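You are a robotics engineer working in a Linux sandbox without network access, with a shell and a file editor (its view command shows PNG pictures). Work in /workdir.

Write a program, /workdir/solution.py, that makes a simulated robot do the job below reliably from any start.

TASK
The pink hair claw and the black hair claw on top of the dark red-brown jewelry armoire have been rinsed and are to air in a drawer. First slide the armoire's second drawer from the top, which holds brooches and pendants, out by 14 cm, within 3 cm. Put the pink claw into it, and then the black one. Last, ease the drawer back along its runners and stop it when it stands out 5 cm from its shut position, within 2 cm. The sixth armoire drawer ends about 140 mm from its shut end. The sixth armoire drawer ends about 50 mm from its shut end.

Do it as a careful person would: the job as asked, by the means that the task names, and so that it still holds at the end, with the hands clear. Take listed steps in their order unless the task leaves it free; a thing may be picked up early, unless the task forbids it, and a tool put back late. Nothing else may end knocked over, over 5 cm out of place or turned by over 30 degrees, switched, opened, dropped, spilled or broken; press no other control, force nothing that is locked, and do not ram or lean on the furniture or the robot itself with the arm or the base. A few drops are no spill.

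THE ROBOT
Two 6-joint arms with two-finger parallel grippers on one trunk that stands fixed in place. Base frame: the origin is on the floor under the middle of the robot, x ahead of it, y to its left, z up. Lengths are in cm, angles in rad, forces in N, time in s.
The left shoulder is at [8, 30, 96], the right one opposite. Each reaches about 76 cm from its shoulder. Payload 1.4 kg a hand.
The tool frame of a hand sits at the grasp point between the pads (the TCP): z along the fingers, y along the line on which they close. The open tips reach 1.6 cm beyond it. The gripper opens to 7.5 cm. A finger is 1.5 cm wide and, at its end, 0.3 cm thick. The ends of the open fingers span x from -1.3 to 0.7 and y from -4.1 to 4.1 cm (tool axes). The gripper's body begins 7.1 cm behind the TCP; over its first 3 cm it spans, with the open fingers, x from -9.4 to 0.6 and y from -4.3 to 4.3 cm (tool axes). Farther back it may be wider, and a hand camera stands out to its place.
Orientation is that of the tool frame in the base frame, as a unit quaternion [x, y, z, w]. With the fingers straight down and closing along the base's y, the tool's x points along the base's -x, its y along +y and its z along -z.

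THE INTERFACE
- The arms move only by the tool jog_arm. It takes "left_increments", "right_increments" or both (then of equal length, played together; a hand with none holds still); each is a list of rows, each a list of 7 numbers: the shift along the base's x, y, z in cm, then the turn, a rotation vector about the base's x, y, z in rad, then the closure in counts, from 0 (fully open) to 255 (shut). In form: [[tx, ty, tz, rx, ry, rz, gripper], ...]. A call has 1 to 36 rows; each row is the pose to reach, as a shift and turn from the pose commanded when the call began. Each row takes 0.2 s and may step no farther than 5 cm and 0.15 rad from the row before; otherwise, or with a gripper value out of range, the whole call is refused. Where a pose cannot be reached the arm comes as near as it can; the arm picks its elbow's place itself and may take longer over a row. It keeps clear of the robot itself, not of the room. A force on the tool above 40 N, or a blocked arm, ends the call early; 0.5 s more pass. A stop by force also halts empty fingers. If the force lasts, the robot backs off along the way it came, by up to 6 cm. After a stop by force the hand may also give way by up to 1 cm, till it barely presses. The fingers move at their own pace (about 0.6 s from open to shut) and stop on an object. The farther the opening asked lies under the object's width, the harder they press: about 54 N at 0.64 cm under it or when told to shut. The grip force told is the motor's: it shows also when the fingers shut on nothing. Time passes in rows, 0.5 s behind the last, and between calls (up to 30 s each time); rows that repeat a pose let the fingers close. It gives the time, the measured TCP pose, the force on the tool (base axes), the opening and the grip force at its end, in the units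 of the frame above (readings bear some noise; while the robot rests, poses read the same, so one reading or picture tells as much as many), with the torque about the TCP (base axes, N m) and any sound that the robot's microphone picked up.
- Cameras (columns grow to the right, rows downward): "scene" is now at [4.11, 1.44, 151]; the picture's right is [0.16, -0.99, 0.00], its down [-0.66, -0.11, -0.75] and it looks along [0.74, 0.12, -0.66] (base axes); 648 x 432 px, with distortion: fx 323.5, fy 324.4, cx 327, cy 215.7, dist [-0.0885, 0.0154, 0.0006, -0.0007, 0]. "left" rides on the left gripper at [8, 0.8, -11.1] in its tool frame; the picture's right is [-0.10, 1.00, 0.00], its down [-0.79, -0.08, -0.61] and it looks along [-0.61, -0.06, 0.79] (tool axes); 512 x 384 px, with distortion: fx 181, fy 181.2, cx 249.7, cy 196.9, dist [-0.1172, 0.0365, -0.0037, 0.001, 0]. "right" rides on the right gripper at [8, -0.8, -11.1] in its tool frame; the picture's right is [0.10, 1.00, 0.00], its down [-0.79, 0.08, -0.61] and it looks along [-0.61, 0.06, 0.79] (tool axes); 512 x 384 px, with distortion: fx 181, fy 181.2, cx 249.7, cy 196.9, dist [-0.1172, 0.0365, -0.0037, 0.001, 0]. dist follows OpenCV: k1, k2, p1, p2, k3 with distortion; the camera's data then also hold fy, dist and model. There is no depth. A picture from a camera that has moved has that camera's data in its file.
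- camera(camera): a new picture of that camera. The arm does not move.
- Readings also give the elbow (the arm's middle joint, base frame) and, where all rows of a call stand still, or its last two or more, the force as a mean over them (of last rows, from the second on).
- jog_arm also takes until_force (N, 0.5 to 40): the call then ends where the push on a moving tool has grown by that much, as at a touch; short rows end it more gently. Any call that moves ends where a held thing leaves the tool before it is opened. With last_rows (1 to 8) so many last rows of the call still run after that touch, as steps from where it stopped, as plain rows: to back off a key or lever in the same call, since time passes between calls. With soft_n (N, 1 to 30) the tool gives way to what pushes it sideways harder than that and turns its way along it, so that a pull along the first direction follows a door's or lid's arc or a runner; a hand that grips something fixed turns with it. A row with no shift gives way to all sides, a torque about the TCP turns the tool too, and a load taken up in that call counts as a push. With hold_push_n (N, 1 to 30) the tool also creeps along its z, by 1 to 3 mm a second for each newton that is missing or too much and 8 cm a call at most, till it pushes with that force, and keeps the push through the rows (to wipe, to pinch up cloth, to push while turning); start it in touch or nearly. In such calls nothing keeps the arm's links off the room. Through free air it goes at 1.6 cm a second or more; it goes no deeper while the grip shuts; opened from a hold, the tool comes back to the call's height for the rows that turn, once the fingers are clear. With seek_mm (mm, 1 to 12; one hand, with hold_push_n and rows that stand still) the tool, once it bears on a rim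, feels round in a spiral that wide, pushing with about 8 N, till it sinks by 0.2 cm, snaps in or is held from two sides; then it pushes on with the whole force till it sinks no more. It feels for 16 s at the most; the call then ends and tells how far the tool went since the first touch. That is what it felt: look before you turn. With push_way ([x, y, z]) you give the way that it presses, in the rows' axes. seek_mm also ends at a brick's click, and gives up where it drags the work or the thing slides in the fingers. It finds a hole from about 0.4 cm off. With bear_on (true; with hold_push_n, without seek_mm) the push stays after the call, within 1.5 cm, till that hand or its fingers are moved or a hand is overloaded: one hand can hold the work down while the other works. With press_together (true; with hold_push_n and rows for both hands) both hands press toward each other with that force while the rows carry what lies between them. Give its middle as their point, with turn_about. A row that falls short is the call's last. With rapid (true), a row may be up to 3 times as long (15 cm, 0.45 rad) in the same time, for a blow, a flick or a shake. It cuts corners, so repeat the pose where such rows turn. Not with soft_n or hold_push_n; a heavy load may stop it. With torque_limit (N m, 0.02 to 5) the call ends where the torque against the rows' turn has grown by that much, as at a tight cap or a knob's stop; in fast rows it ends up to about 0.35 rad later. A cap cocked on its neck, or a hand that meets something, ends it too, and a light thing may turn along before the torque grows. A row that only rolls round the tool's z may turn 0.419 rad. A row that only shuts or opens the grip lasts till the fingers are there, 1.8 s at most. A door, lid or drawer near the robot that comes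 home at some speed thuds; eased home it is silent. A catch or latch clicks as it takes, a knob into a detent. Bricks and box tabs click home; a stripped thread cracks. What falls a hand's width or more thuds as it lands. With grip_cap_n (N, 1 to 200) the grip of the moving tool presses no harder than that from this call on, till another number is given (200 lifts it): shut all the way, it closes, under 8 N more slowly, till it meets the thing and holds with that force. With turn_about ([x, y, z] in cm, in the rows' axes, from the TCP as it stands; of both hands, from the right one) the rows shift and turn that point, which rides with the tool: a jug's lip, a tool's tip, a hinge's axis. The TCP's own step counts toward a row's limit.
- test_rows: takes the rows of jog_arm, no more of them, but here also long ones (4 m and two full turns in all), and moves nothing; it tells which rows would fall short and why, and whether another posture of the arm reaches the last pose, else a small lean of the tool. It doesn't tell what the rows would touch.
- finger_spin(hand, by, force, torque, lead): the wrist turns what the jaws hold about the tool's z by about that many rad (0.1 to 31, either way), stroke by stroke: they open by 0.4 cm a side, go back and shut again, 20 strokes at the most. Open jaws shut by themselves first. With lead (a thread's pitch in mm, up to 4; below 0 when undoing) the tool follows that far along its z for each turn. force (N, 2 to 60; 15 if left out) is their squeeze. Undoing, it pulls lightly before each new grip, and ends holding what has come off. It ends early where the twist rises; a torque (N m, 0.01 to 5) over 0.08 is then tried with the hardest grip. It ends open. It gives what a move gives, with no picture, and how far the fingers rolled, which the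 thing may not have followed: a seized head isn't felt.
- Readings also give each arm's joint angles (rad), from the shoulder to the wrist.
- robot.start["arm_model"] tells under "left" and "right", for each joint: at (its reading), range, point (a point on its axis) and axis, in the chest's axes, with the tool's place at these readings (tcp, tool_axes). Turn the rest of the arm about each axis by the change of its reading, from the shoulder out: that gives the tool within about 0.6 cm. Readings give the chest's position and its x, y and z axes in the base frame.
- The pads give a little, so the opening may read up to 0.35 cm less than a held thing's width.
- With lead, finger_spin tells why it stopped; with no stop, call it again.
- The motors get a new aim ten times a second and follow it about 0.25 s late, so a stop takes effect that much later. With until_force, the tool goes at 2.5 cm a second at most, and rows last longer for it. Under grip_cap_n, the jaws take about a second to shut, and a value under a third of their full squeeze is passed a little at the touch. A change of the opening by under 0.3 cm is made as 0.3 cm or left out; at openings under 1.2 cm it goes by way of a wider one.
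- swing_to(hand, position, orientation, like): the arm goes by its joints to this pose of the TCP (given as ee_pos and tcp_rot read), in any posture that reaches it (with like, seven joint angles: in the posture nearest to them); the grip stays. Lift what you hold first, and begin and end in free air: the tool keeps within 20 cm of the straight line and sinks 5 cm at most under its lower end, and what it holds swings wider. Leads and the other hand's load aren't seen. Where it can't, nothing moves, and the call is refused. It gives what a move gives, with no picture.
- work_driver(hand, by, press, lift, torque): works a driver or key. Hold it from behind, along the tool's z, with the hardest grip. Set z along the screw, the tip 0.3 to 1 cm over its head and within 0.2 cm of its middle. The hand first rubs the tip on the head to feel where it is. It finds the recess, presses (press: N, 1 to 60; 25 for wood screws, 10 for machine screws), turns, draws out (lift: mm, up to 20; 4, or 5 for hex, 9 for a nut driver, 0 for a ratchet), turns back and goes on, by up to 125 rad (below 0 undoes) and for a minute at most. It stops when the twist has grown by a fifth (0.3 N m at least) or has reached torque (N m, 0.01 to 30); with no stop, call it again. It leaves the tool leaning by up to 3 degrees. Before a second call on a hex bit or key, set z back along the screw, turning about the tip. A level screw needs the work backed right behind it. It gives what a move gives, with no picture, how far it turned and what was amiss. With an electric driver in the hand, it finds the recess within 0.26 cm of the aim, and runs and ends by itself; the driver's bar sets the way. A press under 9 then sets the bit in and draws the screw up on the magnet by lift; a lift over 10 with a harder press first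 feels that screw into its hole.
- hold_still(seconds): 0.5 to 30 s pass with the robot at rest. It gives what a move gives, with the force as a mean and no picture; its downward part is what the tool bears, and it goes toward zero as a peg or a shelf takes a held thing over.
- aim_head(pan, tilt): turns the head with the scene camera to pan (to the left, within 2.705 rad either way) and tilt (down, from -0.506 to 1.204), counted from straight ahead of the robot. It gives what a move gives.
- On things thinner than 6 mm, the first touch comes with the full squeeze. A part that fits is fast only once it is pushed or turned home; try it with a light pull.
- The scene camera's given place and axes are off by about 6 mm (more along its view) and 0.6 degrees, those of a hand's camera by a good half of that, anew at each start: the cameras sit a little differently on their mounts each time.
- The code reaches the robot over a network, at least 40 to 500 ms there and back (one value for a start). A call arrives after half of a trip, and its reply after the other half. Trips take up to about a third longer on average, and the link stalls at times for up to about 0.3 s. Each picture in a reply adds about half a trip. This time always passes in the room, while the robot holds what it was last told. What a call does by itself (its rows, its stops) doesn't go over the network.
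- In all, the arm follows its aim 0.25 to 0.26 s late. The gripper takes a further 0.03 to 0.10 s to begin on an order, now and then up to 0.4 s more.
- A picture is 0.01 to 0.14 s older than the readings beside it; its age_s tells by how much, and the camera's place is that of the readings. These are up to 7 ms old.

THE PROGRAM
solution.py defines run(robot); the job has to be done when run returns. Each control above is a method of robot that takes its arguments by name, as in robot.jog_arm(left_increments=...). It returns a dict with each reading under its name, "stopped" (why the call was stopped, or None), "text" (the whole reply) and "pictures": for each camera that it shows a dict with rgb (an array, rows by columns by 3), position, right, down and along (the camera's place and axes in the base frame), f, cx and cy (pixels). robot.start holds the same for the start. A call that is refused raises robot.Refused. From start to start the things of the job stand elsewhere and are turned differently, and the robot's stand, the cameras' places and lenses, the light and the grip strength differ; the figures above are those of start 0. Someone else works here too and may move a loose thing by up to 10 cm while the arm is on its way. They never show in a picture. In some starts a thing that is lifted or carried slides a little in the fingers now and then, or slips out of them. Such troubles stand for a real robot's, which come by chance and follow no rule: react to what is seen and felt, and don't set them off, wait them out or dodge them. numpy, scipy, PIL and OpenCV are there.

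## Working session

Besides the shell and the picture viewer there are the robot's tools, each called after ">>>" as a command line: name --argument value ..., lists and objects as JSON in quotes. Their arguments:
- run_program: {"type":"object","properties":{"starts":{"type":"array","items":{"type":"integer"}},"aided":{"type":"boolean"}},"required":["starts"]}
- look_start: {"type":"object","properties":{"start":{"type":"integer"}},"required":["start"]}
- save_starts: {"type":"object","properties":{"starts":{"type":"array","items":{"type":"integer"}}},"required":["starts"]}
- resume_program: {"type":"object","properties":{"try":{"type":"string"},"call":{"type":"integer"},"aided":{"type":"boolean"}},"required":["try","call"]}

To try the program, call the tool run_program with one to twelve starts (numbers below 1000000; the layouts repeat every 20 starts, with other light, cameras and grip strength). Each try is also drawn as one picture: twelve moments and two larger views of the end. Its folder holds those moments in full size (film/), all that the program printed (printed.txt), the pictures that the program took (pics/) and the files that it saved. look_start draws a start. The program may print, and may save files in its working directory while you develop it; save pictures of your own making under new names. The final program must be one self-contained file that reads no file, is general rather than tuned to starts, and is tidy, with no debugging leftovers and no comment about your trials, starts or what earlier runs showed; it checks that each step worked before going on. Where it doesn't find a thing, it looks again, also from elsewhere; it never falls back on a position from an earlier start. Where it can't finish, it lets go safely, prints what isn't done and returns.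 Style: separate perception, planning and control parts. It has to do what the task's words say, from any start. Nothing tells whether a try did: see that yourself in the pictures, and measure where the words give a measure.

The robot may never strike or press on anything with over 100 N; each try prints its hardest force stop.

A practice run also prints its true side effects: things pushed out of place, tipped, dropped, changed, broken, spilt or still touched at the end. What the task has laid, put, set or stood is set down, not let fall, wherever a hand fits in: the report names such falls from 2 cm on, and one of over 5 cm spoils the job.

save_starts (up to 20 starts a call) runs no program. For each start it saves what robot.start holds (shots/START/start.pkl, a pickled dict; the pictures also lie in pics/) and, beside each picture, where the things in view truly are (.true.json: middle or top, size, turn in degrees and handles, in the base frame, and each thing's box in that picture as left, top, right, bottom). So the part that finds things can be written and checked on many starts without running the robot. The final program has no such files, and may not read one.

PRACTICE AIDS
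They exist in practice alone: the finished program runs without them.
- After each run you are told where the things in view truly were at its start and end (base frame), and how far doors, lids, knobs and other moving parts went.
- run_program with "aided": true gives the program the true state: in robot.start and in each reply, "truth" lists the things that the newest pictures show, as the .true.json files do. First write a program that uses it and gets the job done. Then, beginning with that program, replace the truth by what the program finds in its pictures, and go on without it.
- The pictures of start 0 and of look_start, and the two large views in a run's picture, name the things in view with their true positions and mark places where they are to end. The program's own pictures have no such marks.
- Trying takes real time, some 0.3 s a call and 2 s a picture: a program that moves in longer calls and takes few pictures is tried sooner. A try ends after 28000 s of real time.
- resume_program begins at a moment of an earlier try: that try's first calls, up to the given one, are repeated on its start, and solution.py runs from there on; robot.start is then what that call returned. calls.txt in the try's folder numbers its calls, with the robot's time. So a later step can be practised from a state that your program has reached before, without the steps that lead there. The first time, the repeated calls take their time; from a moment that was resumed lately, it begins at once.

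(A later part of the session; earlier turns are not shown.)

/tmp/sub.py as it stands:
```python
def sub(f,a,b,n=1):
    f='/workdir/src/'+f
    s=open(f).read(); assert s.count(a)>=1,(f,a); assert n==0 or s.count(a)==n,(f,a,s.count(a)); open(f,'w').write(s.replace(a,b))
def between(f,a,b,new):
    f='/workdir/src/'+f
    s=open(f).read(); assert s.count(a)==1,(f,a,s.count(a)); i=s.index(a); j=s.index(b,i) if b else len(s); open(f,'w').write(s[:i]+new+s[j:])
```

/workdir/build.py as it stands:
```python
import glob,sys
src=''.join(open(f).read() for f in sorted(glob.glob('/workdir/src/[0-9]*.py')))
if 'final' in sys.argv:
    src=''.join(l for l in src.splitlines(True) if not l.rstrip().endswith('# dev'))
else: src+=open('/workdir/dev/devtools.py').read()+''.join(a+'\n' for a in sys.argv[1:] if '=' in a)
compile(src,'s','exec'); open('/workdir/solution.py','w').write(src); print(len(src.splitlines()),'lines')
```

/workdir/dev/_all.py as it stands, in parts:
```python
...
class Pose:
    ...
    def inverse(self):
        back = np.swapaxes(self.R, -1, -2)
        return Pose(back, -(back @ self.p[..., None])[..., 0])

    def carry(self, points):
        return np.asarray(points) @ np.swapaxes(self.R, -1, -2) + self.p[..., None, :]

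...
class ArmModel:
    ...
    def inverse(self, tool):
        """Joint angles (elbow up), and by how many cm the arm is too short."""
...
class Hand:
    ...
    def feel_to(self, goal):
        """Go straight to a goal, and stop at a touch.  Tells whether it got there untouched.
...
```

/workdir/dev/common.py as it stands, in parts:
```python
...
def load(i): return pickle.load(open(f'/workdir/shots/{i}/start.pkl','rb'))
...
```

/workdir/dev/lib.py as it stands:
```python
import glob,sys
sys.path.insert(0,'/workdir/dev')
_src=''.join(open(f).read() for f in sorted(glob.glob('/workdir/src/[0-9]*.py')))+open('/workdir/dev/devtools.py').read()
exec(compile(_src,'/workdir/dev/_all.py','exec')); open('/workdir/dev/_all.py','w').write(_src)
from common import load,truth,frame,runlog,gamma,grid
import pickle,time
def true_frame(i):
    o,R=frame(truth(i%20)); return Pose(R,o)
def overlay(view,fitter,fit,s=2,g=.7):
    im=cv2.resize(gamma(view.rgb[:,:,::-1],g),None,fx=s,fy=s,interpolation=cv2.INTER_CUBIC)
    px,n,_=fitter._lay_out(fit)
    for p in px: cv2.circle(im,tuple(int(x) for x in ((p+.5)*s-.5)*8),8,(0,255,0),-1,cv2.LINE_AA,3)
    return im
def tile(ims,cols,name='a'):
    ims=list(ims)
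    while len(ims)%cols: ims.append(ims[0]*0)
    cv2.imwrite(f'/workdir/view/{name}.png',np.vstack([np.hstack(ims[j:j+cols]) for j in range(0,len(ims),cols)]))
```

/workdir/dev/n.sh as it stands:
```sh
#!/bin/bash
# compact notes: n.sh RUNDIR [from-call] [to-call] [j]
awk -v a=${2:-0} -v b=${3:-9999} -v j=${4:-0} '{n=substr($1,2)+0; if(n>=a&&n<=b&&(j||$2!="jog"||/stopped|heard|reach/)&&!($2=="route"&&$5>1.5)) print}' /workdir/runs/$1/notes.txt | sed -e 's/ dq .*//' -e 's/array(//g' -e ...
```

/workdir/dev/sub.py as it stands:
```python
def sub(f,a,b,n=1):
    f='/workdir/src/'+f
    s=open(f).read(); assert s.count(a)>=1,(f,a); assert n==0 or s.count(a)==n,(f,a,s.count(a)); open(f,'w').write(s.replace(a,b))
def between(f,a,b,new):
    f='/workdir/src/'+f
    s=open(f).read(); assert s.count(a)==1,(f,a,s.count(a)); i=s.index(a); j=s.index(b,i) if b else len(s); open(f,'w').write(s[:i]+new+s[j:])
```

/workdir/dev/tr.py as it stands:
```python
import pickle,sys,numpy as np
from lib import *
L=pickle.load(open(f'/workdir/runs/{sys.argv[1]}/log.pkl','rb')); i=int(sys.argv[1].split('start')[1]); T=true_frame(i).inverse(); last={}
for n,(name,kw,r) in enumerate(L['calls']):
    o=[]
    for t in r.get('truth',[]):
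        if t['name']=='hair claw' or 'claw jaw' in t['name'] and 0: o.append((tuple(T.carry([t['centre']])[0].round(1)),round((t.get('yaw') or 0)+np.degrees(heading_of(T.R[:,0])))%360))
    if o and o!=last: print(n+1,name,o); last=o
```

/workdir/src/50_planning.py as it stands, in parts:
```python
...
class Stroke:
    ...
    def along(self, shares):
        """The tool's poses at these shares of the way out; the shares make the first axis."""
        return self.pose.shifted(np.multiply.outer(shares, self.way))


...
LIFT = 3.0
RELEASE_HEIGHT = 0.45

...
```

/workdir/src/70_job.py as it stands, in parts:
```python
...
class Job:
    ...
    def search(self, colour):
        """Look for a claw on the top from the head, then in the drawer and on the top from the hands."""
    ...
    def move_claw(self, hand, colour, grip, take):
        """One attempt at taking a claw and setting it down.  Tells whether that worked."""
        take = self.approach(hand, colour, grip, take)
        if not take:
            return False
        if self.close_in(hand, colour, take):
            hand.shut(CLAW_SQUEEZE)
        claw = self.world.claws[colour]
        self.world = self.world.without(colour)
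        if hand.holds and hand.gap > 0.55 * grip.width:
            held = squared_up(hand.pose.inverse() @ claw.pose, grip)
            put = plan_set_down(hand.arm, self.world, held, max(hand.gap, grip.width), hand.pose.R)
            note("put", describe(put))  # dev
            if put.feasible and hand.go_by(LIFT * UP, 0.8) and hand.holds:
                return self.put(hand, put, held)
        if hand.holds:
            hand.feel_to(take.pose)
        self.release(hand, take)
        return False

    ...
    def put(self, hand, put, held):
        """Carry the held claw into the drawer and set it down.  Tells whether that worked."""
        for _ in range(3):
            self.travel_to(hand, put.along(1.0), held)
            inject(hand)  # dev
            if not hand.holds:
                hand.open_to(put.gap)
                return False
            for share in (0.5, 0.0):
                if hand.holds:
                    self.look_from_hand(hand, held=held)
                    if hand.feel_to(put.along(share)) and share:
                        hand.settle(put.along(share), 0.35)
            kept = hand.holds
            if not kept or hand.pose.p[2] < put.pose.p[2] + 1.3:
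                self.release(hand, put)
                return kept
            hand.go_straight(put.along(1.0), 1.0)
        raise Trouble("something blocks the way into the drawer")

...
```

```bash
cd /workdir && dev/n.sh 015_start13 0 60 | grep -v -e rests -e " hand " -e scene -e look | cut -c1-150; cd dev; python3 tr.py 015_start13 | grep jog | cut -c1-90; cd ..; python3 build.py
```

```text
[0] mount left [-0.23 -0.14 -0. ] 0.94
[0] mount right [-0.26 -0.15 0.25] 0.88
[0] discover [(0.75, 268), (0.71, 269), (0.38, 201)]
[4] found pink [([ -6.3, 9.7, 103.1]), 2.25, 'upright', 0.94, 1.0), ([-24.6, -12.6, 103.1]), 3.49, 'upright', 0.32, 1.0)]
[4] found black [([-12.6, -4.6, 103.1]), 1.25, 'upright', 0.7, 1.0), ([-33.1, -15.9, 103.1]), 6.42, 'on its side', 0.3, 0.67)]
[4] option 0 False 6.00 r c1.6 r0.7 s0.12 p27 az-141 y0 at[ -6. 9.9 105.5] r c2.5 r0.9 s0.31 p25 az163 y-3 at[ 6.1 8. 87. ]
[7] refined [-0.11 0.05 -0.09] -1.90 0.94 1.00
[7] take r c1.6 r0.7 s0.12 p28 az-143 y-0 at[ -5.8 10.2 105.4]
[9] refined [ 0.02 0.02 -0.03] -0.39 0.98 1.00
[11] refined [ 0.02 -0.03 0.08] -1.82 0.98 1.00
[16] put r c3.8 r1.0 s0.37 p43 az172 y-7 at[ 3.3 2.6 86.7]
[27] found pink [([ 2.3, 3.6, 84.1]), 1.03, 'upright', 0.94, 1.0)]
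[29] found black [([-12.6, -4.6, 103.1]), 1.28, 'upright', 0.67, 1.0), ([-33.4, -16.1, 103.1]), 6.4, 'on its side', 0.26, 0.62)]
[29] option 1 False 3.10 r c2.5 r0.6 s0.11 p49 az-111 y0 at[-12.2 -3.7 105.1] r c1.4 r1.4 s0.79 p37 az-96 y-5 at[ 3.9 -8.8 87.2]
[32] refined [-0.17 0.24 -0.15] -1.69 0.75 1.00
[32] take r c2.4 r0.6 s0.11 p49 az-111 y0 at[-12.4 -3.5 105.1]
[34] refined [-0.1 0.07 -0.02] -0.06 0.80 0.83
[38] refined [ 0.18 -0.08 -0.07] 1.02 0.76 0.80
[39] jog r 7 [ 1.91 0.95 -1.64] -> [-12.16 -2.67 105.27] F [ 5. -0. 1.] gap 7.36 0.00 stopped in row 6 (right hand): the force on the tool changed by 
[41] put r c0.4 r1.4 s0.20 p42 az-180 y0 at[ 3.2 -7.9 87.2]
[54] found pink [([ 2.4, 3.7, 84.1]), 1.03, 'upright', 0.94, 1.0)]
[54] found black [([ 1.1, -8.5, 84.1]), 0.14, 'upright', 0.66, 1.0)]
[54] knob l c1.7 r1.2 s0.20 p81 az160 y-65 at[15.5 0.1 87.7]
16 jog_arm [((-5.6, 10.1, 105.2), 303), ((-11.5, -5.0, 105.2), 251)]
17 jog_arm [((-5.6, 10.1, 108.0), 303), ((-11.5, -5.0, 105.2), 251)]
18 jog_arm [((7.4, 1.5, 95.6), 269), ((-11.5, -5.0, 105.2), 251)]
20 jog_arm [((5.8, 1.6, 91.3), 269), ((-11.5, -5.0, 105.2), 251)]
21 jog_arm [((5.7, 1.8, 91.1), 269), ((-11.5, -5.0, 105.2), 251)]
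23 jog_arm [((3.6, 2.3, 87.4), 270), ((-11.5, -5.0, 105.2), 251)]
24 jog_arm [((3.6, 2.1, 86.8), 238), ((-11.5, -5.0, 105.2), 251)]
25 jog_arm [((3.3, 3.0, 86.2), 239), ((-11.5, -5.0, 105.2), 251)]
41 jog_arm [((3.3, 3.0, 86.2), 239), ((-11.4, -5.2, 105.2), 249)]
42 jog_arm [((3.3, 3.0, 86.2), 239), ((-11.3, -4.9, 108.7), 250)]
43 jog_arm [((3.3, 3.0, 86.2), 239), ((7.3, -9.0, 96.0), 181)]
45 jog_arm [((3.3, 3.0, 86.2), 239), ((5.0, -9.1, 91.2), 180)]
46 jog_arm [((3.3, 3.0, 86.2), 239), ((4.7, -8.9, 90.7), 180)]
47 jog_arm [((3.3, 3.0, 86.2), 239), ((4.6, -8.8, 90.4), 180)]
48 jog_arm [((3.3, 3.0, 86.2), 239), ((4.6, -8.9, 91.0), 180)]
50 jog_arm [((3.3, 3.0, 86.2), 239), ((1.6, -9.2, 87.9), 180)]
51 jog_arm [((3.3, 3.0, 86.2), 239), ((1.3, -9.7, 86.7), 187)]
52 jog_arm [((3.3, 3.0, 86.2), 239), ((1.4, -9.4, 86.8), 187)]
64 jog_arm [((-6.5, 2.9, 86.2), 239), ((-8.4, -9.4, 86.8), 187)]
66 jog_arm [((-6.8, 3.0, 86.2), 239), ((-8.7, -9.5, 86.8), 187)]
1741 lines
```

>>> run_program --starts '[4,9,2]' --aided true

```text
start 4: the program ran to its end; ended at 361 s after 159 calls; force stops 0; side effects: none; picture: runs/016_start4/film.png
truly, at the start (base frame, cm): sixth armoire drawer middle [67.2, -33.9, 86.4], slid to 0.0 (shut 0.0, open 20.0); hair claw middle [69.6, -35.9, 105.2], turned 22.0 degrees; hair claw middle [61.6, -34.6, 105.2], turned -119.0 degrees; scrunchie middle [52.4, 27.5, 73.6]; witch hazel bottle cap middle [65.6, 30.2, 82.2], turned -105.0 degrees; round hairbrush middle [65.7, 23.6, 79.2], turned -135.0 degrees; witch hazel bottle middle [65.6, 30.2, 77.5], turned -105.0 degrees; face wash tube middle [65.4, 16.2, 81.7], turned -105.0 degrees; shower caddy middle [70.2, 21.9, 80.7], turned -93.0 degrees; black hair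 claw jaw middle [60.1, -33.8, 104.4], turned to -0.0 degrees (shut 0.0, open 45.0); blue lotion bottle pump middle [75.0, 22.1, 86.8], slid to -0.0 (shut 0.0, open 1.2); micellar water bottle cap middle [75.6, 29.2, 83.6], turned -105.0 degrees; micellar water bottle middle [75.6, 29.2, 78.3], turned -105.0 degrees; lotion bottle middle [75.0, 21.7, 78.3], turned -93.0 degrees; top armoire drawer middle [68.0, -34.5, 93.9], slid to 0.0 (shut 0.0, open 20.0); green bubble bath bottle flip top middle [74.6, 14.7, 83.0], turned to -0.0 degrees (shut 0.0, open 150.0)
truly, at the end (base frame, cm): sixth armoire drawer middle [55.5, -23.7, 86.4], slid to 15.42 (shut 0.0, open 20.0); hair claw middle [71.6, -34.5, 105.2], turned 8.0 degrees; sixth armoire drawer tray top [59.8, -27.3, 84.1], turned -131.0 degrees; hair claw middle [61.6, -34.6, 105.2], turned -119.0 degrees; black hair claw jaw middle [60.1, -33.8, 104.4], turned to -0.0 degrees (shut 0.0, open 45.0); scrunchie middle [26.2, -77.4, 104.1]; brooch middle [47.5, -28.7, 84.5], turned 91.0 degrees
truly, parts that move: sixth armoire drawer slides from 0 (shut) to 200 (open) mm: 0 at the start, 0 to 154.2 on the way, 154.2 at the end; black hair claw jaw turns from 0 (shut) to 45 (open) degrees: -0 at the start, -0 to -0 on the way, -0 at the end; blue lotion bottle pump slides from 0 (shut) to 12 (open) mm: -0 at the start, -0 to -0 on the way, -0 at the end; top armoire drawer slides from 0 (shut) to 200 (open) mm: 0 at the start, 0 to 0 on the way, 0 at the end; green bubble bath bottle flip top turns from 0 (shut) to 150 (open) degrees: -0 at the start, -0 to -0 on the way, -0 at the end; fifth armoire drawer slides from 0 (shut) to 200 (open) mm: 0 at the start, 0 to 0 on the way, 0 at the end; fourth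 armoire drawer slides from 0 (shut) to 200 (open) mm: 0 at the start, 0 to 0 on the way, 0 at the end; pink hair claw jaw turns from 0 (shut) to 45 (open) degrees: -0 at the start, -0 to 45 on the way, -0 at the end
Stopped, as the pink claw can't be picked up. Not done: put the pink claw into the drawer; put the black claw into the drawer; ease the drawer back.
calls 159 wall 662

start 9: the program ran to its end; ended at 273 s after 101 calls; force stops 0; side effects: none; picture: runs/016_start9/film.png
truly, at the start (base frame, cm): sixth armoire drawer middle [67.2, -26.8, 86.4], slid to 0.0 (shut 0.0, open 20.0); hair claw middle [75.0, -17.2, 105.2], turned -31.0 degrees; hair claw middle [64.4, -20.8, 105.2], turned -84.0 degrees; scrunchie middle [52.4, 34.6, 73.6]; round hairbrush middle [65.7, 30.7, 79.2], turned -135.0 degrees; witch hazel bottle cap middle [65.6, 37.3, 82.2], turned -105.0 degrees; face wash tube middle [65.4, 23.3, 81.7], turned -105.0 degrees; witch hazel bottle middle [65.6, 37.3, 77.5], turned -105.0 degrees; shower caddy middle [70.2, 29.0, 80.7], turned -93.0 degrees; blue lotion bottle pump middle [75.0, 29.2, 86.8], slid to -0.0 (shut 0.0, open 1.2); green bubble bath bottle flip top middle [74.6, 21.8, 83.0], turned to -0.0 degrees (shut 0.0, open 150.0); black hair claw jaw middle [62.7, -20.9, 104.4], turned to -0.0 degrees (shut 0.0, open 45.0); lotion bottle middle [75.0, 28.8, 78.3], turned -93.0 degrees; bubble bath bottle middle [74.6, 21.8, 77.5], turned -93.0 degrees; top armoire drawer middle [68.0, -27.5, 93.9], slid to 0.0 (shut 0.0, open 20.0); micellar water bottle middle [75.6, 36.2, 78.3], turned -105.0 degrees
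truly, at the end (base frame, cm): sixth armoire drawer middle [63.2, -23.3, 86.4], slid to 5.27 (shut 0.0, open 20.0); hair claw middle [59.1, -26.9, 86.8], turned 56.0 degrees; scrunchie middle [26.2, -70.4, 104.1]; scrunchie middle [19.6, -79.4, 103.6]; cologne bottle cap middle [68.2, -47.3, 116.6], turned -127.0 degrees
truly, parts that move: sixth armoire drawer slides from 0 (shut) to 200 (open) mm: 0 at the start, 0 to 152.9 on the way, 52.7 at the end; blue lotion bottle pump slides from 0 (shut) to 12 (open) mm: -0 at the start, -0 to -0 on the way, -0 at the end; green bubble bath bottle flip top turns from 0 (shut) to 150 (open) degrees: -0 at the start, -0 to -0 on the way, -0 at the end; black hair claw jaw turns from 0 (shut) to 45 (open) degrees: -0 at the start, -0 to -0 on the way, -0 at the end; top armoire drawer slides from 0 (shut) to 200 (open) mm: 0 at the start, 0 to 0 on the way, 0 at the end; fifth armoire drawer slides from 0 (shut) to 200 (open) mm: 0 at the start, 0 to 0 on the way, 0 at the end; fourth armoire drawer slides from 0 (shut) to 200 (open) mm: 0 at the start, 0 to 0 on the way, 0 at the end; armoire lid turns from 0 (shut) to 88 (open) degrees: -0 at the start, -0 to -0 on the way, -0 at the end
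calls 101 wall 549

start 2: the program ran to its end; ended at 269 s after 89 calls; force stops 0; side effects: none; picture: runs/016_start2/film.png
truly, at the start (base frame, cm): sixth armoire drawer middle [67.2, -5.6, 86.4], slid to 0.0 (shut 0.0, open 20.0); hair claw middle [71.1, 8.5, 105.2], turned -158.0 degrees; hair claw middle [54.8, -4.9, 105.2], turned -104.0 degrees; witch hazel bottle middle [41.0, -50.9, 76.2], turned -128.0 degrees; deodorant stick cap middle [22.1, -47.5, 82.1], turned -143.0 degrees; glass dish middle [31.6, -43.3, 68.7], turned -135.0 degrees; deodorant stick middle [22.1, -47.5, 74.7], turned -143.0 degrees; face wash tube middle [65.4, 44.5, 81.7], turned -105.0 degrees; conditioner bottle middle [36.8, -58.0, 76.4], turned -131.0 degrees; scrunchie middle [52.4, 55.8, 73.6]; black hair claw jaw middle [53.2, -4.5, 104.4], turned to -0.0 degrees (shut 0.0, open 45.0); armoire side door middle [60.2, -26.2, 62.3], turned to 0.0 degrees (shut 0.0, open 95.0); round hairbrush middle [65.7, 51.9, 79.2], turned -135.0 degrees; foot soak box middle [23.8, -58.2, 75.9], turned -141.0 degrees; cologne bottle middle [68.2, -26.1, 110.0], turned -127.0 degrees; top armoire drawer middle [68.0, -6.3, 93.9], slid to 0.0 (shut 0.0, open 20.0)
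truly, at the end (base frame, cm): sixth armoire drawer middle [63.4, -2.3, 86.4], slid to 4.94 (shut 0.0, open 20.0); hair claw middle [58.3, -7.1, 86.8], turned 142.0 degrees; scrunchie middle [26.2, -49.2, 104.1]; scrunchie middle [19.6, -58.2, 103.6]; back scrubber middle [35.4, -61.5, 114.5], turned -125.0 degrees; toothpaste tube middle [29.7, -65.8, 110.2], turned -135.0 degrees; polish remover bottle cap middle [25.1, -70.4, 117.5], turned -135.0 degrees; woven basket middle [29.0, -69.3, 111.6], turned -135.0 degrees; polish remover bottle middle [25.1, -70.4, 110.5], turned -135.0 degrees; body mist bottle cap middle [31.3, -71.6, 117.1], turned -135.0 degrees; body mist bottle middle [31.3, -71.6, 109.8], turned -135.0 degrees; deodorant stick cap middle [22.1, -47.5, 82.1], turned -143.0 degrees; mousse can cap middle [20.5, -75.0, 118.0], turned -135.0 degrees; mousse can middle [20.5, -75.0, 110.8], turned -135.0 degrees; micellar water bottle middle [26.3, -76.5, 110.0], turned -135.0 degrees; body mist bottle cap middle [16.4, -52.9, 79.9], turned -135.0 degrees
truly, parts that move: sixth armoire drawer slides from 0 (shut) to 200 (open) mm: 0 at the start, 0 to 155.3 on the way, 49.4 at the end; black hair claw jaw turns from 0 (shut) to 45 (open) degrees: -0 at the start, -0 to -0 on the way, -0 at the end; armoire side door turns from 0 (shut) to 95 (open) degrees: 0 at the start, 0 to 0 on the way, 0 at the end; top armoire drawer slides from 0 (shut) to 200 (open) mm: 0 at the start, 0 to 0 on the way, 0 at the end; fifth armoire drawer slides from 0 (shut) to 200 (open) mm: 0 at the start, 0 to 0 on the way, 0 at the end; armoire lid turns from 0 (shut) to 88 (open) degrees: -0 at the start, -0 to -0 on the way, -0 at the end; pink hair claw jaw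 turns from 0 (shut) to 45 (open) degrees: -0 at the start, -0 to -0 on the way, -0 at the end; fourth armoire drawer slides from 0 (shut) to 200 (open) mm: 0 at the start, 0 to 0 on the way, 0 at the end
calls 89 wall 526
```

```bash
cd /workdir && head -3 runs/008_start13/calls.txt; python3 - <<'E'
import pickle
L=pickle.load(open('/workdir/runs/008_start13/log.pkl','rb'))
for n,(name,kw,r) in list(enumerate(L['calls']))[32:]: print(n+1,name,r.get('time'),r.get('right_finger_gap'),(r.get('stopped') or '')[:60])
L=pickle.load(open('/workdir/runs/015_start13/log.pkl','rb'))
for n,(name,kw,r) in list(enumerate(L['calls']))[:2]: print(n+1,name,r.get('time'),r.get('right_finger_gap'),r.get('right_ee_pos'))
E
dev/n.sh 016_start4 18 75 1 | grep -v -e rests -e scene -e look -e "found black" | cut -c1-150
```

```text
1 4.1 s aim_head
2 8.1 s jog_arm
3 12.4 s jog_arm
33 jog_arm 85.4 7.49 
34 camera None None 
35 jog_arm 89.9 6.01 
36 jog_arm 91.8 6.01 
37 jog_arm 98.8 3.7 stopped in row 10 (right hand): the held thing left the tool
38 jog_arm 102.8 0.0 
39 camera None None 
1 hold_still 107.0 0.0 [43.37, -10.58, 96.36]
2 jog_arm 108.4 5.05 [43.45, -10.58, 96.33]
[18] jog l 9 [-5.16 4.66 0.38] -> [22.58 -0.04 86.15] F [ 3. -3. -4.] gap 4.44 0.00 
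[19] jog l 26 [-14.79 49.75 29.79] -> [ 65.96 -26.66 116.64] F [-2. 3. -5.] gap 4.44 0.10 
[21] jog r 13 [ 28.67 16.54 -11.95] -> [ 3.89 0.05 105.73] F [-12. -1. -6.] gap 7.50 0.10 
[22] hand right 0.80 469 d [ 0.41 1.18 0.68 -2.16 -0.18 -0.77] opening 15.53
[23] jog r 13 [-28.61 -16.28 11.79] -> [ 15.6 31.66 117.5 ] F [-1. -1. 4.] gap 7.50 0.10 
[24] found pink [([-17.6, 0.2, 103.1]), 1.26, 'upright', 0.93, 1.0), ([-25.8, -12.9, 103.1]), 3.53, 'upright', 0.41, 1.0)]
[24] option 1 False 2.70 r c21.5 r0.4 s0.06 p62 az-130 y-13 at[-16.6 1.6 107.5] r c0.2 r1.5 s0.73 p60 az-116 y-17 at[ 1.7 5.8 89.2]
[25] jog r 2 [0. 0. 0.] -> [ 15.6 31.68 117.47] F [-0. 1. 2.] gap 7.50 0.00 
[26] jog r 14 [38.63 1.21 -5.37] -> [-12.7 6.58 112.57] F [-5. 1. -2.] gap 7.50 0.00 
[27] hand right 0.79 140 d [ 0.16 0.16 -0.12 0.01 -0.37 -0.27] opening 15.50
[27] refined [ 0.29 0.47 -0.12] -3.71 0.90 1.00
[27] take r c19.4 r0.4 s0.06 p61 az-132 y-11 at[-16.2 2. 107.5]
[28] jog r 3 [ 0.61 0.69 -1.18] -> [-12.7 5.6 112.07] F [ 2. -1. 4.] gap 7.50 0.00 
[29] hand right 0.81 135 d [ 0.04 0.11 -0.03 -0.01 0.08 -0.15] opening 15.50
[29] refined [-0.01 0.09 -0.06] 1.41 0.90 1.00
[30] jog r 9 [ 2.66 0.15 -2.99] -> [-13.49 4.92 109.6 ] F [ 6. -1. 2.] gap 7.50 0.00 stopped in row 6 (right hand): the force on the tool changed by a
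[31] jog r 5 [ 1.53 0.08 -0.53] -> [-14.57 4.16 109.86] F [-0. -0. 0.] gap 7.50 0.10 
[32] jog r 3 [ 0.19 0.15 -0.6 ] -> [-14.57 4.01 109.57] F [-6. 0. -1.] gap 7.50 0.00 
[33] jog r 3 [ 0.11 0.06 -0.36] -> [-14.61 3.87 109.25] F [-1. -1. 2.] gap 7.50 0.10 
[34] hand right 0.76 127 d [-0.06 -0.09 -0.16 -0.07 0.07 0.2 ] opening 15.50
[34] refined [-0. 0.07 -0.08] -3.12 0.80 1.00
[35] jog r 7 [ 2.17 0.25 -1.79] -> [-14.87 3.41 108.03] F [ 4. -2. 2.] gap 7.50 0.00 stopped in row 3 (right hand): the force on the tool changed by a
[36] jog r 6 [ 1.79 0.1 -0.72] -> [-15.79 2.54 108.07] F [-2. 0. 0.] gap 7.50 0.10 
[37] jog r 3 [ 0.45 0.02 -0.6 ] -> [-16.2 2.09 107.26] F [-8. 1. -4.] gap 7.50 0.00 
[38] hand right 0.64 126 d [ 0.02 -0.11 -0.08 -0.18 -0.11 -0.1 ] opening 15.50
[39] jog r 6 [0. 0. 0.] -> [-16.43 1.81 107.49] F [-6. 0. -2.] gap 1.32 16.00 heard: thud
[40] jog r 3 [-0.4 -0.12 -0.15] -> [-16.61 1.97 107.49] F [-10. 2. -5.] gap 1.32 16.20 stopped in row 3 (right hand): the force on the tool changed by
[41] jog r 2 [0. 0. 0.] -> [-16.55 1.96 107.46] F [ 2. -0. 1.] gap 7.50 0.00 
[42] jog r 9 [-5.38 -0.57 4.03] -> [-12.99 5.43 111.07] F [7. 0. 3.] gap 7.50 0.00 
[43] jog r 14 [-39.37 -1.82 6.83] -> [ 15.66 32.18 117.85] F [ 0. -1. 2.] gap 7.50 0.10 
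[44] found pink [([-17.6, -0.1, 103.1]), 1.14, 'upright', 0.91, 1.0), ([-26. , -13. , 103.1]), 0.41, 'upright', 0.41, 1.0)]
[44] option 1 False 2.70 r c21.0 r0.4 s0.04 p62 az-133 y-12 at[-16.5 1.3 107.5] r c0.3 r1.5 s0.75 p60 az-116 y-19 at[ 1.7 5.8 89.2]
[45] jog r 2 [0. 0. 0.] -> [ 15.7 32.24 117.8 ] F [ 0. -1. 3.] gap 7.50 0.10 
[46] jog r 14 [39.24 2.03 -6.09] -> [-12.31 6.43 112.34] F [-6. -0. -4.] gap 7.50 0.10 
[47] hand right 0.77 141 d [ 0.15 -0.17 0.14 0.13 0.21 0.24] opening 15.49
[47] refined [ 0.36 0.35 -0.07] -10.10 0.90 1.00
[47] take r c17.8 r0.5 s0.04 p61 az-136 y-7 at[-16.1 1.5 107.4]
[48] jog r 4 [ 0.41 0.78 -1.85] -> [-12.03 4.9 110.65] F [ 7. -2. 3.] gap 7.50 0.00 
[49] hand right 0.74 139 d [ 0.03 0.04 -0.06 -0.06 0.13 -0.1 ] opening 15.49
[49] refined [ 0.04 0.09 -0.14] -3.97 0.86 1.00
[50] jog r 8 [ 2.61 -0.07 -1.92] -> [-12.66 4.54 109.86] F [ 2. -1. 1.] gap 7.50 0.00 stopped in row 5 (right hand): the force on the tool changed by 
[51] jog r 6 [ 1.88 0.05 -1.17] -> [-13.71 3.5 109.31] F [-4. -0. -2.] gap 7.50 0.10 
[52] jog r 3 [ 0.36 -0.06 -0.47] -> [-14.01 3.28 108.92] F [-1. -1. 2.] gap 7.50 0.00 
[53] hand right 0.56 133 d [ 0.04 -0.1 -0.09 0.05 0.03 0.04] opening 15.49
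[53] refined [-0.08 -0.04 0.11] -1.69 0.75 1.00
[54] jog r 7 [ 2.58 0.03 -1.49] -> [-16.15 1.45 107.67] F [ 7. -2. 2.] gap 7.50 0.00 stopped in row 7 (right hand): the force on the tool changed by a
[55] hand right 0.57 133 d [ 0.01 0.18 -0.11 0.22 -0.3 -0.08] opening 15.49
[56] jog r 6 [0. 0. 0.] -> [-16.24 1.59 107.62] F [-2. -0. -1.] gap 1.29 16.20 heard: thud
[57] jog r 3 [-0.08 0.28 -0.2 ] -> [-16.17 1.51 107.61] F [-1. -1. -1.] gap 1.29 16.90 
[58] jog r 2 [0. 0. 0.] -> [-15.95 1.57 107.41] F [-2. -0. -0.] gap 7.47 0.10 
[59] jog r 9 [-5.44 -0.32 3.28] -> [-11.94 5.01 109.68] F [12. 0. 4.] gap 7.47 0.10 
[59] route right room 1.23
[60] jog r 14 [-38.93 -2.63 8.07] -> [ 15.59 32.05 118.17] F [-0. -0. 3.] gap 7.47 0.10 
[61] found pink [([-18.2, -0.1, 103.1]), 0.81, 'upright', 0.93, 1.0), ([-25.3, -12.7, 103.1]), 3.47, 'upright', 0.38, 1.0)]
[61] option 1 False 2.70 r c20.6 r0.4 s0.04 p63 az-141 y-10 at[-16.9 1.1 107.5] r c0.3 r1.5 s0.72 p59 az-119 y-17 at[ 1.6 5.9 89.2]
[62] jog r 2 [0. 0. 0.] -> [ 15.59 32.07 118.15] F [1. 1. 2.] gap 7.47 0.10 
[63] jog r 15 [39.76 2.68 -5.88] -> [-12.29 5.16 112.73] F [-8. 1. -5.] gap 7.47 0.10 
[64] hand right 0.79 137 d [ 0.14 0.04 0.27 -0.27 0.19 0.31] opening 15.50
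[64] refined [ 0.49 0.11 -0.01] -3.44 0.90 1.00
[64] take r c18.8 r0.5 s0.04 p62 az-142 y-8 at[-16.4 1.2 107.5]
[65] jog r 3 [ 0.11 0.5 -2.61] -> [-12.27 4.46 109.53] F [ 6. -1. 4.] gap 7.47 0.00 
[66] hand right 0.60 134 d [-0.18 0.06 -0.12 0.03 0.05 -0.31] opening 15.50
[66] refined [-0.07 0.15 -0.05] -0.07 0.62 1.00
[67] jog r 7 [ 2.46 -0.05 -0.8 ] -> [-12.63 4.28 109.89] F [ 3. -1. 2.] gap 7.47 0.10 stopped in row 4 (right hand): the force on the tool changed by 
[68] jog r 7 [ 2.17 -0.12 -1.27] -> [-14.23 3.22 108.86] F [-9. 0. -4.] gap 7.47 0.00 
[69] jog r 3 [ 0.25 0.08 -0.13] -> [-14.42 3. 108.83] F [-8. 1. -4.] gap 7.47 0.00 
[70] hand right 0.57 134 d [-0. -0.01 -0.03 0.07 0. -0.03] opening 15.50
[70] refined [-0.05 0.08 -0.05] 0.31 0.62 1.00
[71] jog r 7 [ 2.55 -0.12 -1.53] -> [-16.63 1.4 107.46] F [-7. -0. -2.] gap 7.47 0.10 
[72] hand right 0.58 130 d [ 0.25 -0.38 -0.16 0.32 0.06 0.42] opening 15.50
[73] jog r 6 [0. 0. 0.] -> [-16.38 0.74 107.4 ] F [-6. 0. 0.] gap 1.32 16.30 heard: thud
[74] jog r 4 [-0.31 -0.58 -0.02] -> [-16.51 0.86 107.41] F [-2. 1. -2.] gap 1.32 16.70 stopped in row 4 (right hand): the force on the tool changed by
[75] jog r 2 [0. 0. 0.] -> [-16.5 0.86 107.42] F [ 1. -0. 0.] gap 7.44 0.00 
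```

```bash
cd /workdir && cd dev && python3 - <<'E'
from sub import *
sub('70_job.py','hand.gap > 0.55 * grip.width','hand.gap > grip.width - 1.7')
E
cd .. && cat > solution.py <<'E'
def run(robot):
    s=robot.start
    print(s['time'], s['stopped'], s['right_finger_gap'], s['right_ee_pos'])
    print([(t['centre'],t['yaw']) for t in s.get('truth',[]) if t['name']=='hair claw'])
E
```

```text
(no output)
```

>>> resume_program --try "008_start13" --call 37 --aided true

```text
start 13: the program ran to its end; ended at 100 s after 0 calls; force stops 0; side effects: claw is still touched; claw jaw is still touched; picture: runs/017_start13/film.png
truly, at the start (base frame, cm): sixth armoire drawer middle [60.1, -26.8, 86.4], slid to 0.0 (shut 0.0, open 20.0); hair claw middle [47.7, -29.6, 105.2], turned 79.0 degrees; hair claw middle [61.9, -22.0, 105.2], turned 30.0 degrees; scrunchie middle [45.4, 34.6, 73.6]; round hairbrush middle [58.6, 30.7, 79.2], turned -135.0 degrees; witch hazel bottle cap middle [58.6, 37.3, 82.2], turned -105.0 degrees; face wash tube middle [58.3, 23.3, 81.7], turned -105.0 degrees; witch hazel bottle middle [58.6, 37.3, 77.5], turned -105.0 degrees; pink hair claw jaw middle [49.4, -29.9, 104.4], turned to -0.0 degrees (shut 0.0, open 45.0); shower caddy middle [63.1, 29.0, 80.7], turned -93.0 degrees; blue lotion bottle pump middle [67.9, 29.2, 86.8], slid to -0.0 (shut 0.0, open 1.2); green bubble bath bottle flip top middle [67.5, 21.8, 83.0], turned to -0.0 degrees (shut 0.0, open 150.0); micellar water bottle cap middle [68.5, 36.2, 83.6], turned -105.0 degrees; lotion bottle middle [67.9, 28.8, 78.3], turned -93.0 degrees; bubble bath bottle middle [67.6, 21.8, 77.5], turned -93.0 degrees; micellar water bottle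 middle [68.5, 36.2, 78.3], turned -105.0 degrees
truly, at the end (base frame, cm): sixth armoire drawer middle [48.6, -16.8, 86.4], slid to 15.28 (shut 0.0, open 20.0); hair claw middle [43.6, -10.4, 96.5], turned 45.0 degrees; sixth armoire drawer tray top [52.8, -20.3, 84.1], turned -131.0 degrees; hair claw middle [61.9, -22.0, 105.2], turned 30.0 degrees; pink hair claw jaw middle [44.8, -11.7, 96.2], turned to -0.0 degrees (shut 0.0, open 45.0); pendant middle [46.7, -14.6, 84.5], turned 154.0 degrees; brooch middle [52.5, -7.8, 84.5], turned 96.0 degrees; brooch middle [40.5, -21.7, 84.5], turned 91.0 degrees; brooch middle [52.8, -20.3, 84.5], turned 137.0 degrees; pendant middle [58.6, -13.8, 84.5], turned -122.0 degrees; pendant middle [47.2, -27.2, 84.5], turned 148.0 degrees; top armoire drawer middle [60.9, -27.5, 93.9], slid to 0.0 (shut 0.0, open 20.0); black hair claw jaw middle [62.7, -23.4, 104.4], turned to -0.0 degrees (shut 0.0, open 45.0); pendant middle [59.0, -26.0, 84.5], turned 53.0 degrees; brooch middle [64.8, -19.1, 84.5], turned 176.0 degrees; brooch middle [52.9, -32.7, 84.5], turned -155.0 degrees
truly, parts that move: sixth armoire drawer slides from 0 (shut) to 200 (open) mm: 0 at the start, 0 to 152.8 on the way, 152.8 at the end; pink hair claw jaw turns from 0 (shut) to 45 (open) degrees: -0 at the start, -0 to -0 on the way, -0 at the end; blue lotion bottle pump slides from 0 (shut) to 12 (open) mm: -0 at the start, -0 to -0 on the way, -0 at the end; green bubble bath bottle flip top turns from 0 (shut) to 150 (open) degrees: -0 at the start, -0 to -0 on the way, -0 at the end; black hair claw jaw turns from 0 (shut) to 45 (open) degrees: -0 at the start, -0 to -0 on the way, -0 at the end; armoire lid turns from 0 (shut) to 88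 (open) degrees: -0 at the start, -0 to -0 on the way, -0 at the end; top armoire drawer slides from 0 (shut) to 200 (open) mm: 0 at the start, 0 to 0 on the way, 0 at the end; hair oil bottle button slides from 0 (shut) to 4 (open) mm: -0 at the start, -0 to -0 on the way, -0 at the end
99.5 None 6.01 [43.49, -10.61, 96.29]
[([43.5, -10.4, 96.5], 45.0), ([61.9, -22.0, 105.2], 30.0)]
```

```bash
cd /workdir && python3 - <<'E'
import pickle
L=pickle.load(open('/workdir/runs/015_start13/log.pkl','rb'))
for n,(name,kw,r) in list(enumerate(L['calls']))[:4]: print(n+1,name,r.get('time'),[(t['centre'],t['yaw']) for t in r.get('truth',[]) if t['name']=='hair claw'], r['text'][:0], [l for l in r['text'].split('\n') if 'heard' in l])
E
head -3 runs/015_start13/calls.txt; sed -n '35,40p' runs/015_start13/calls.txt; tail -3 runs/017_start13/calls.txt; cat runs/009_start13/printed.txt | cut -c1-200 | head -12; ls runs/015_start13/film
```

```text
1 hold_still 107.0 [([47.4, -29.3, 105.2], 81.0), ([61.9, -22.0, 105.2], 30.0)]  []
2 jog_arm 108.4 [([47.4, -29.3, 105.2], 81.0), ([61.9, -22.0, 105.2], 30.0)]  []
3 jog_arm 112.9 [([47.4, -29.3, 105.2], 81.0), ([61.9, -22.0, 105.2], 30.0)]  []
4 camera None [([47.4, -29.3, 105.2], 81.0), ([61.9, -22.0, 105.2], 30.0)]  []
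1 4.1 s aim_head
2 8.1 s jog_arm
3 12.4 s jog_arm
35 89.9 s jog_arm
36 92.9 s jog_arm
37 100.7 s jog_arm
38 107.0 s hold_still
39 108.4 s jog_arm
40 112.9 s jog_arm
35 89.9 s jog_arm
36 91.8 s jog_arm
37 99.5 s jog_arm
87.7 [47.87, -29.81, 105.04] 6.01 49.8 None
89.5 [47.89, -29.82, 108.03] 6.01 49.5 None
92.6 [45.4, -16.51, 103.24] 0.0 38.7 stopped in row 10 (right hand): the held thing left the tool; the commanded pose is now the measured one
00_85s.png
01_101s.png
02_113s.png
03_123s.png
04_138s.png
05_154s.png
06_180s.png
07_189s.png
08_216s.png
09_242s.png
10_271s.png
11_280s.png
```

View /workdir/runs/015_start13/film.png

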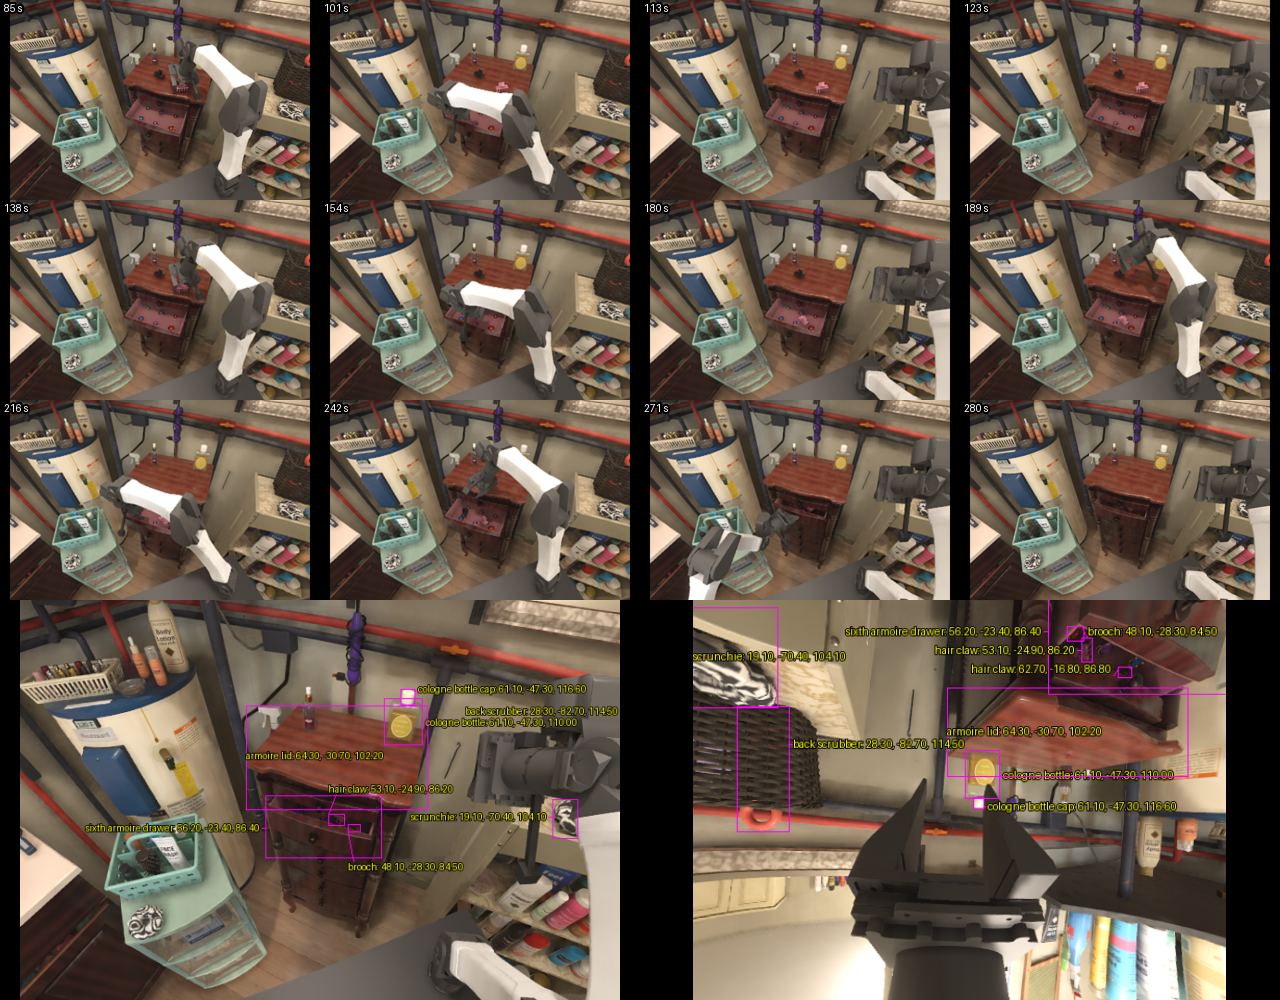

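```bash
cd /workdir/dev && python3 - <<'E'
from sub import *
sub('50_planning.py','RELEASE_HEIGHT = 0.45','RELEASE_HEIGHT = 0.3')
sub('70_job.py','''                    if hand.feel_to(put.along(share)) and share:
''','''                    if hand.feel_to(put.along(share)):
''')
E
cd ..; python3 build.py; cat > dev/sum.py <<'E'
import pickle,sys,glob,re,numpy as np
from lib import *
for d in sorted(glob.glob(f'/workdir/runs/{sys.argv[1]}*')):
    N=open(d+'/notes.txt').read().splitlines(); L=pickle.load(open(d+'/log.pkl','rb')); i=int(d.split('start')[1]); T=true_frame(i).inverse()
    cnt=lambda s:sum(s in l for l in N)
    tr=lambda r:[(T.carry([t['centre']])[0]) for t in r.get('truth',[]) if t['name']=='hair claw']
    ev=[]; C=L['calls']
    for n in range(1,len(C)):
        name,kw,r=C[n]
        if name!='jog_arm': continue
        side='left' if 'left_increments' in kw else 'right'; rows=kw[side+'_increments']
        prev=next((c for c in C[n-1::-1] if c[0]=='jog_arm' and side+'_increments' in c[1]),None)
        if 'grip_cap_n' in kw and kw['grip_cap_n']<100: ev.append(f"{n+1}:grip{r[side+'_finger_gap']:.1f}")
        if prev and prev[1][side+'_increments'][-1][6]==255 and rows[-1][6]<255 and prev[2][side+'_finger_gap']>0.5:
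            p=T.carry([r[side+'_ee_pos']])[0]; near=lambda r:min(tr(r),key=lambda c:np.linalg.norm(c-p),default=None)
            a,b=near(prev[2]),near(r)
            if a is not None and b is not None and np.linalg.norm(a-p)<5: ev.append(f"{n+1}:rel z{a[2]:.1f}>{b[2]:.1f}")
        if 'left the tool' in (r['stopped'] or ''): ev.append(f'{n+1}:SLIP')
        if 'heard' in r['text']: ev.append(f"{n+1}:"+re.search(r'heard: ?(\w+)',r['text']).group(1))
    print(d.split('/')[-1],'knobs',cnt('] knob'),'takes',cnt('] take'),'touch',cnt('changed by as much'),'refused',cnt('refused'),'reach',cnt('out of reach'),*ev)
E
```

```text
1741 lines
```

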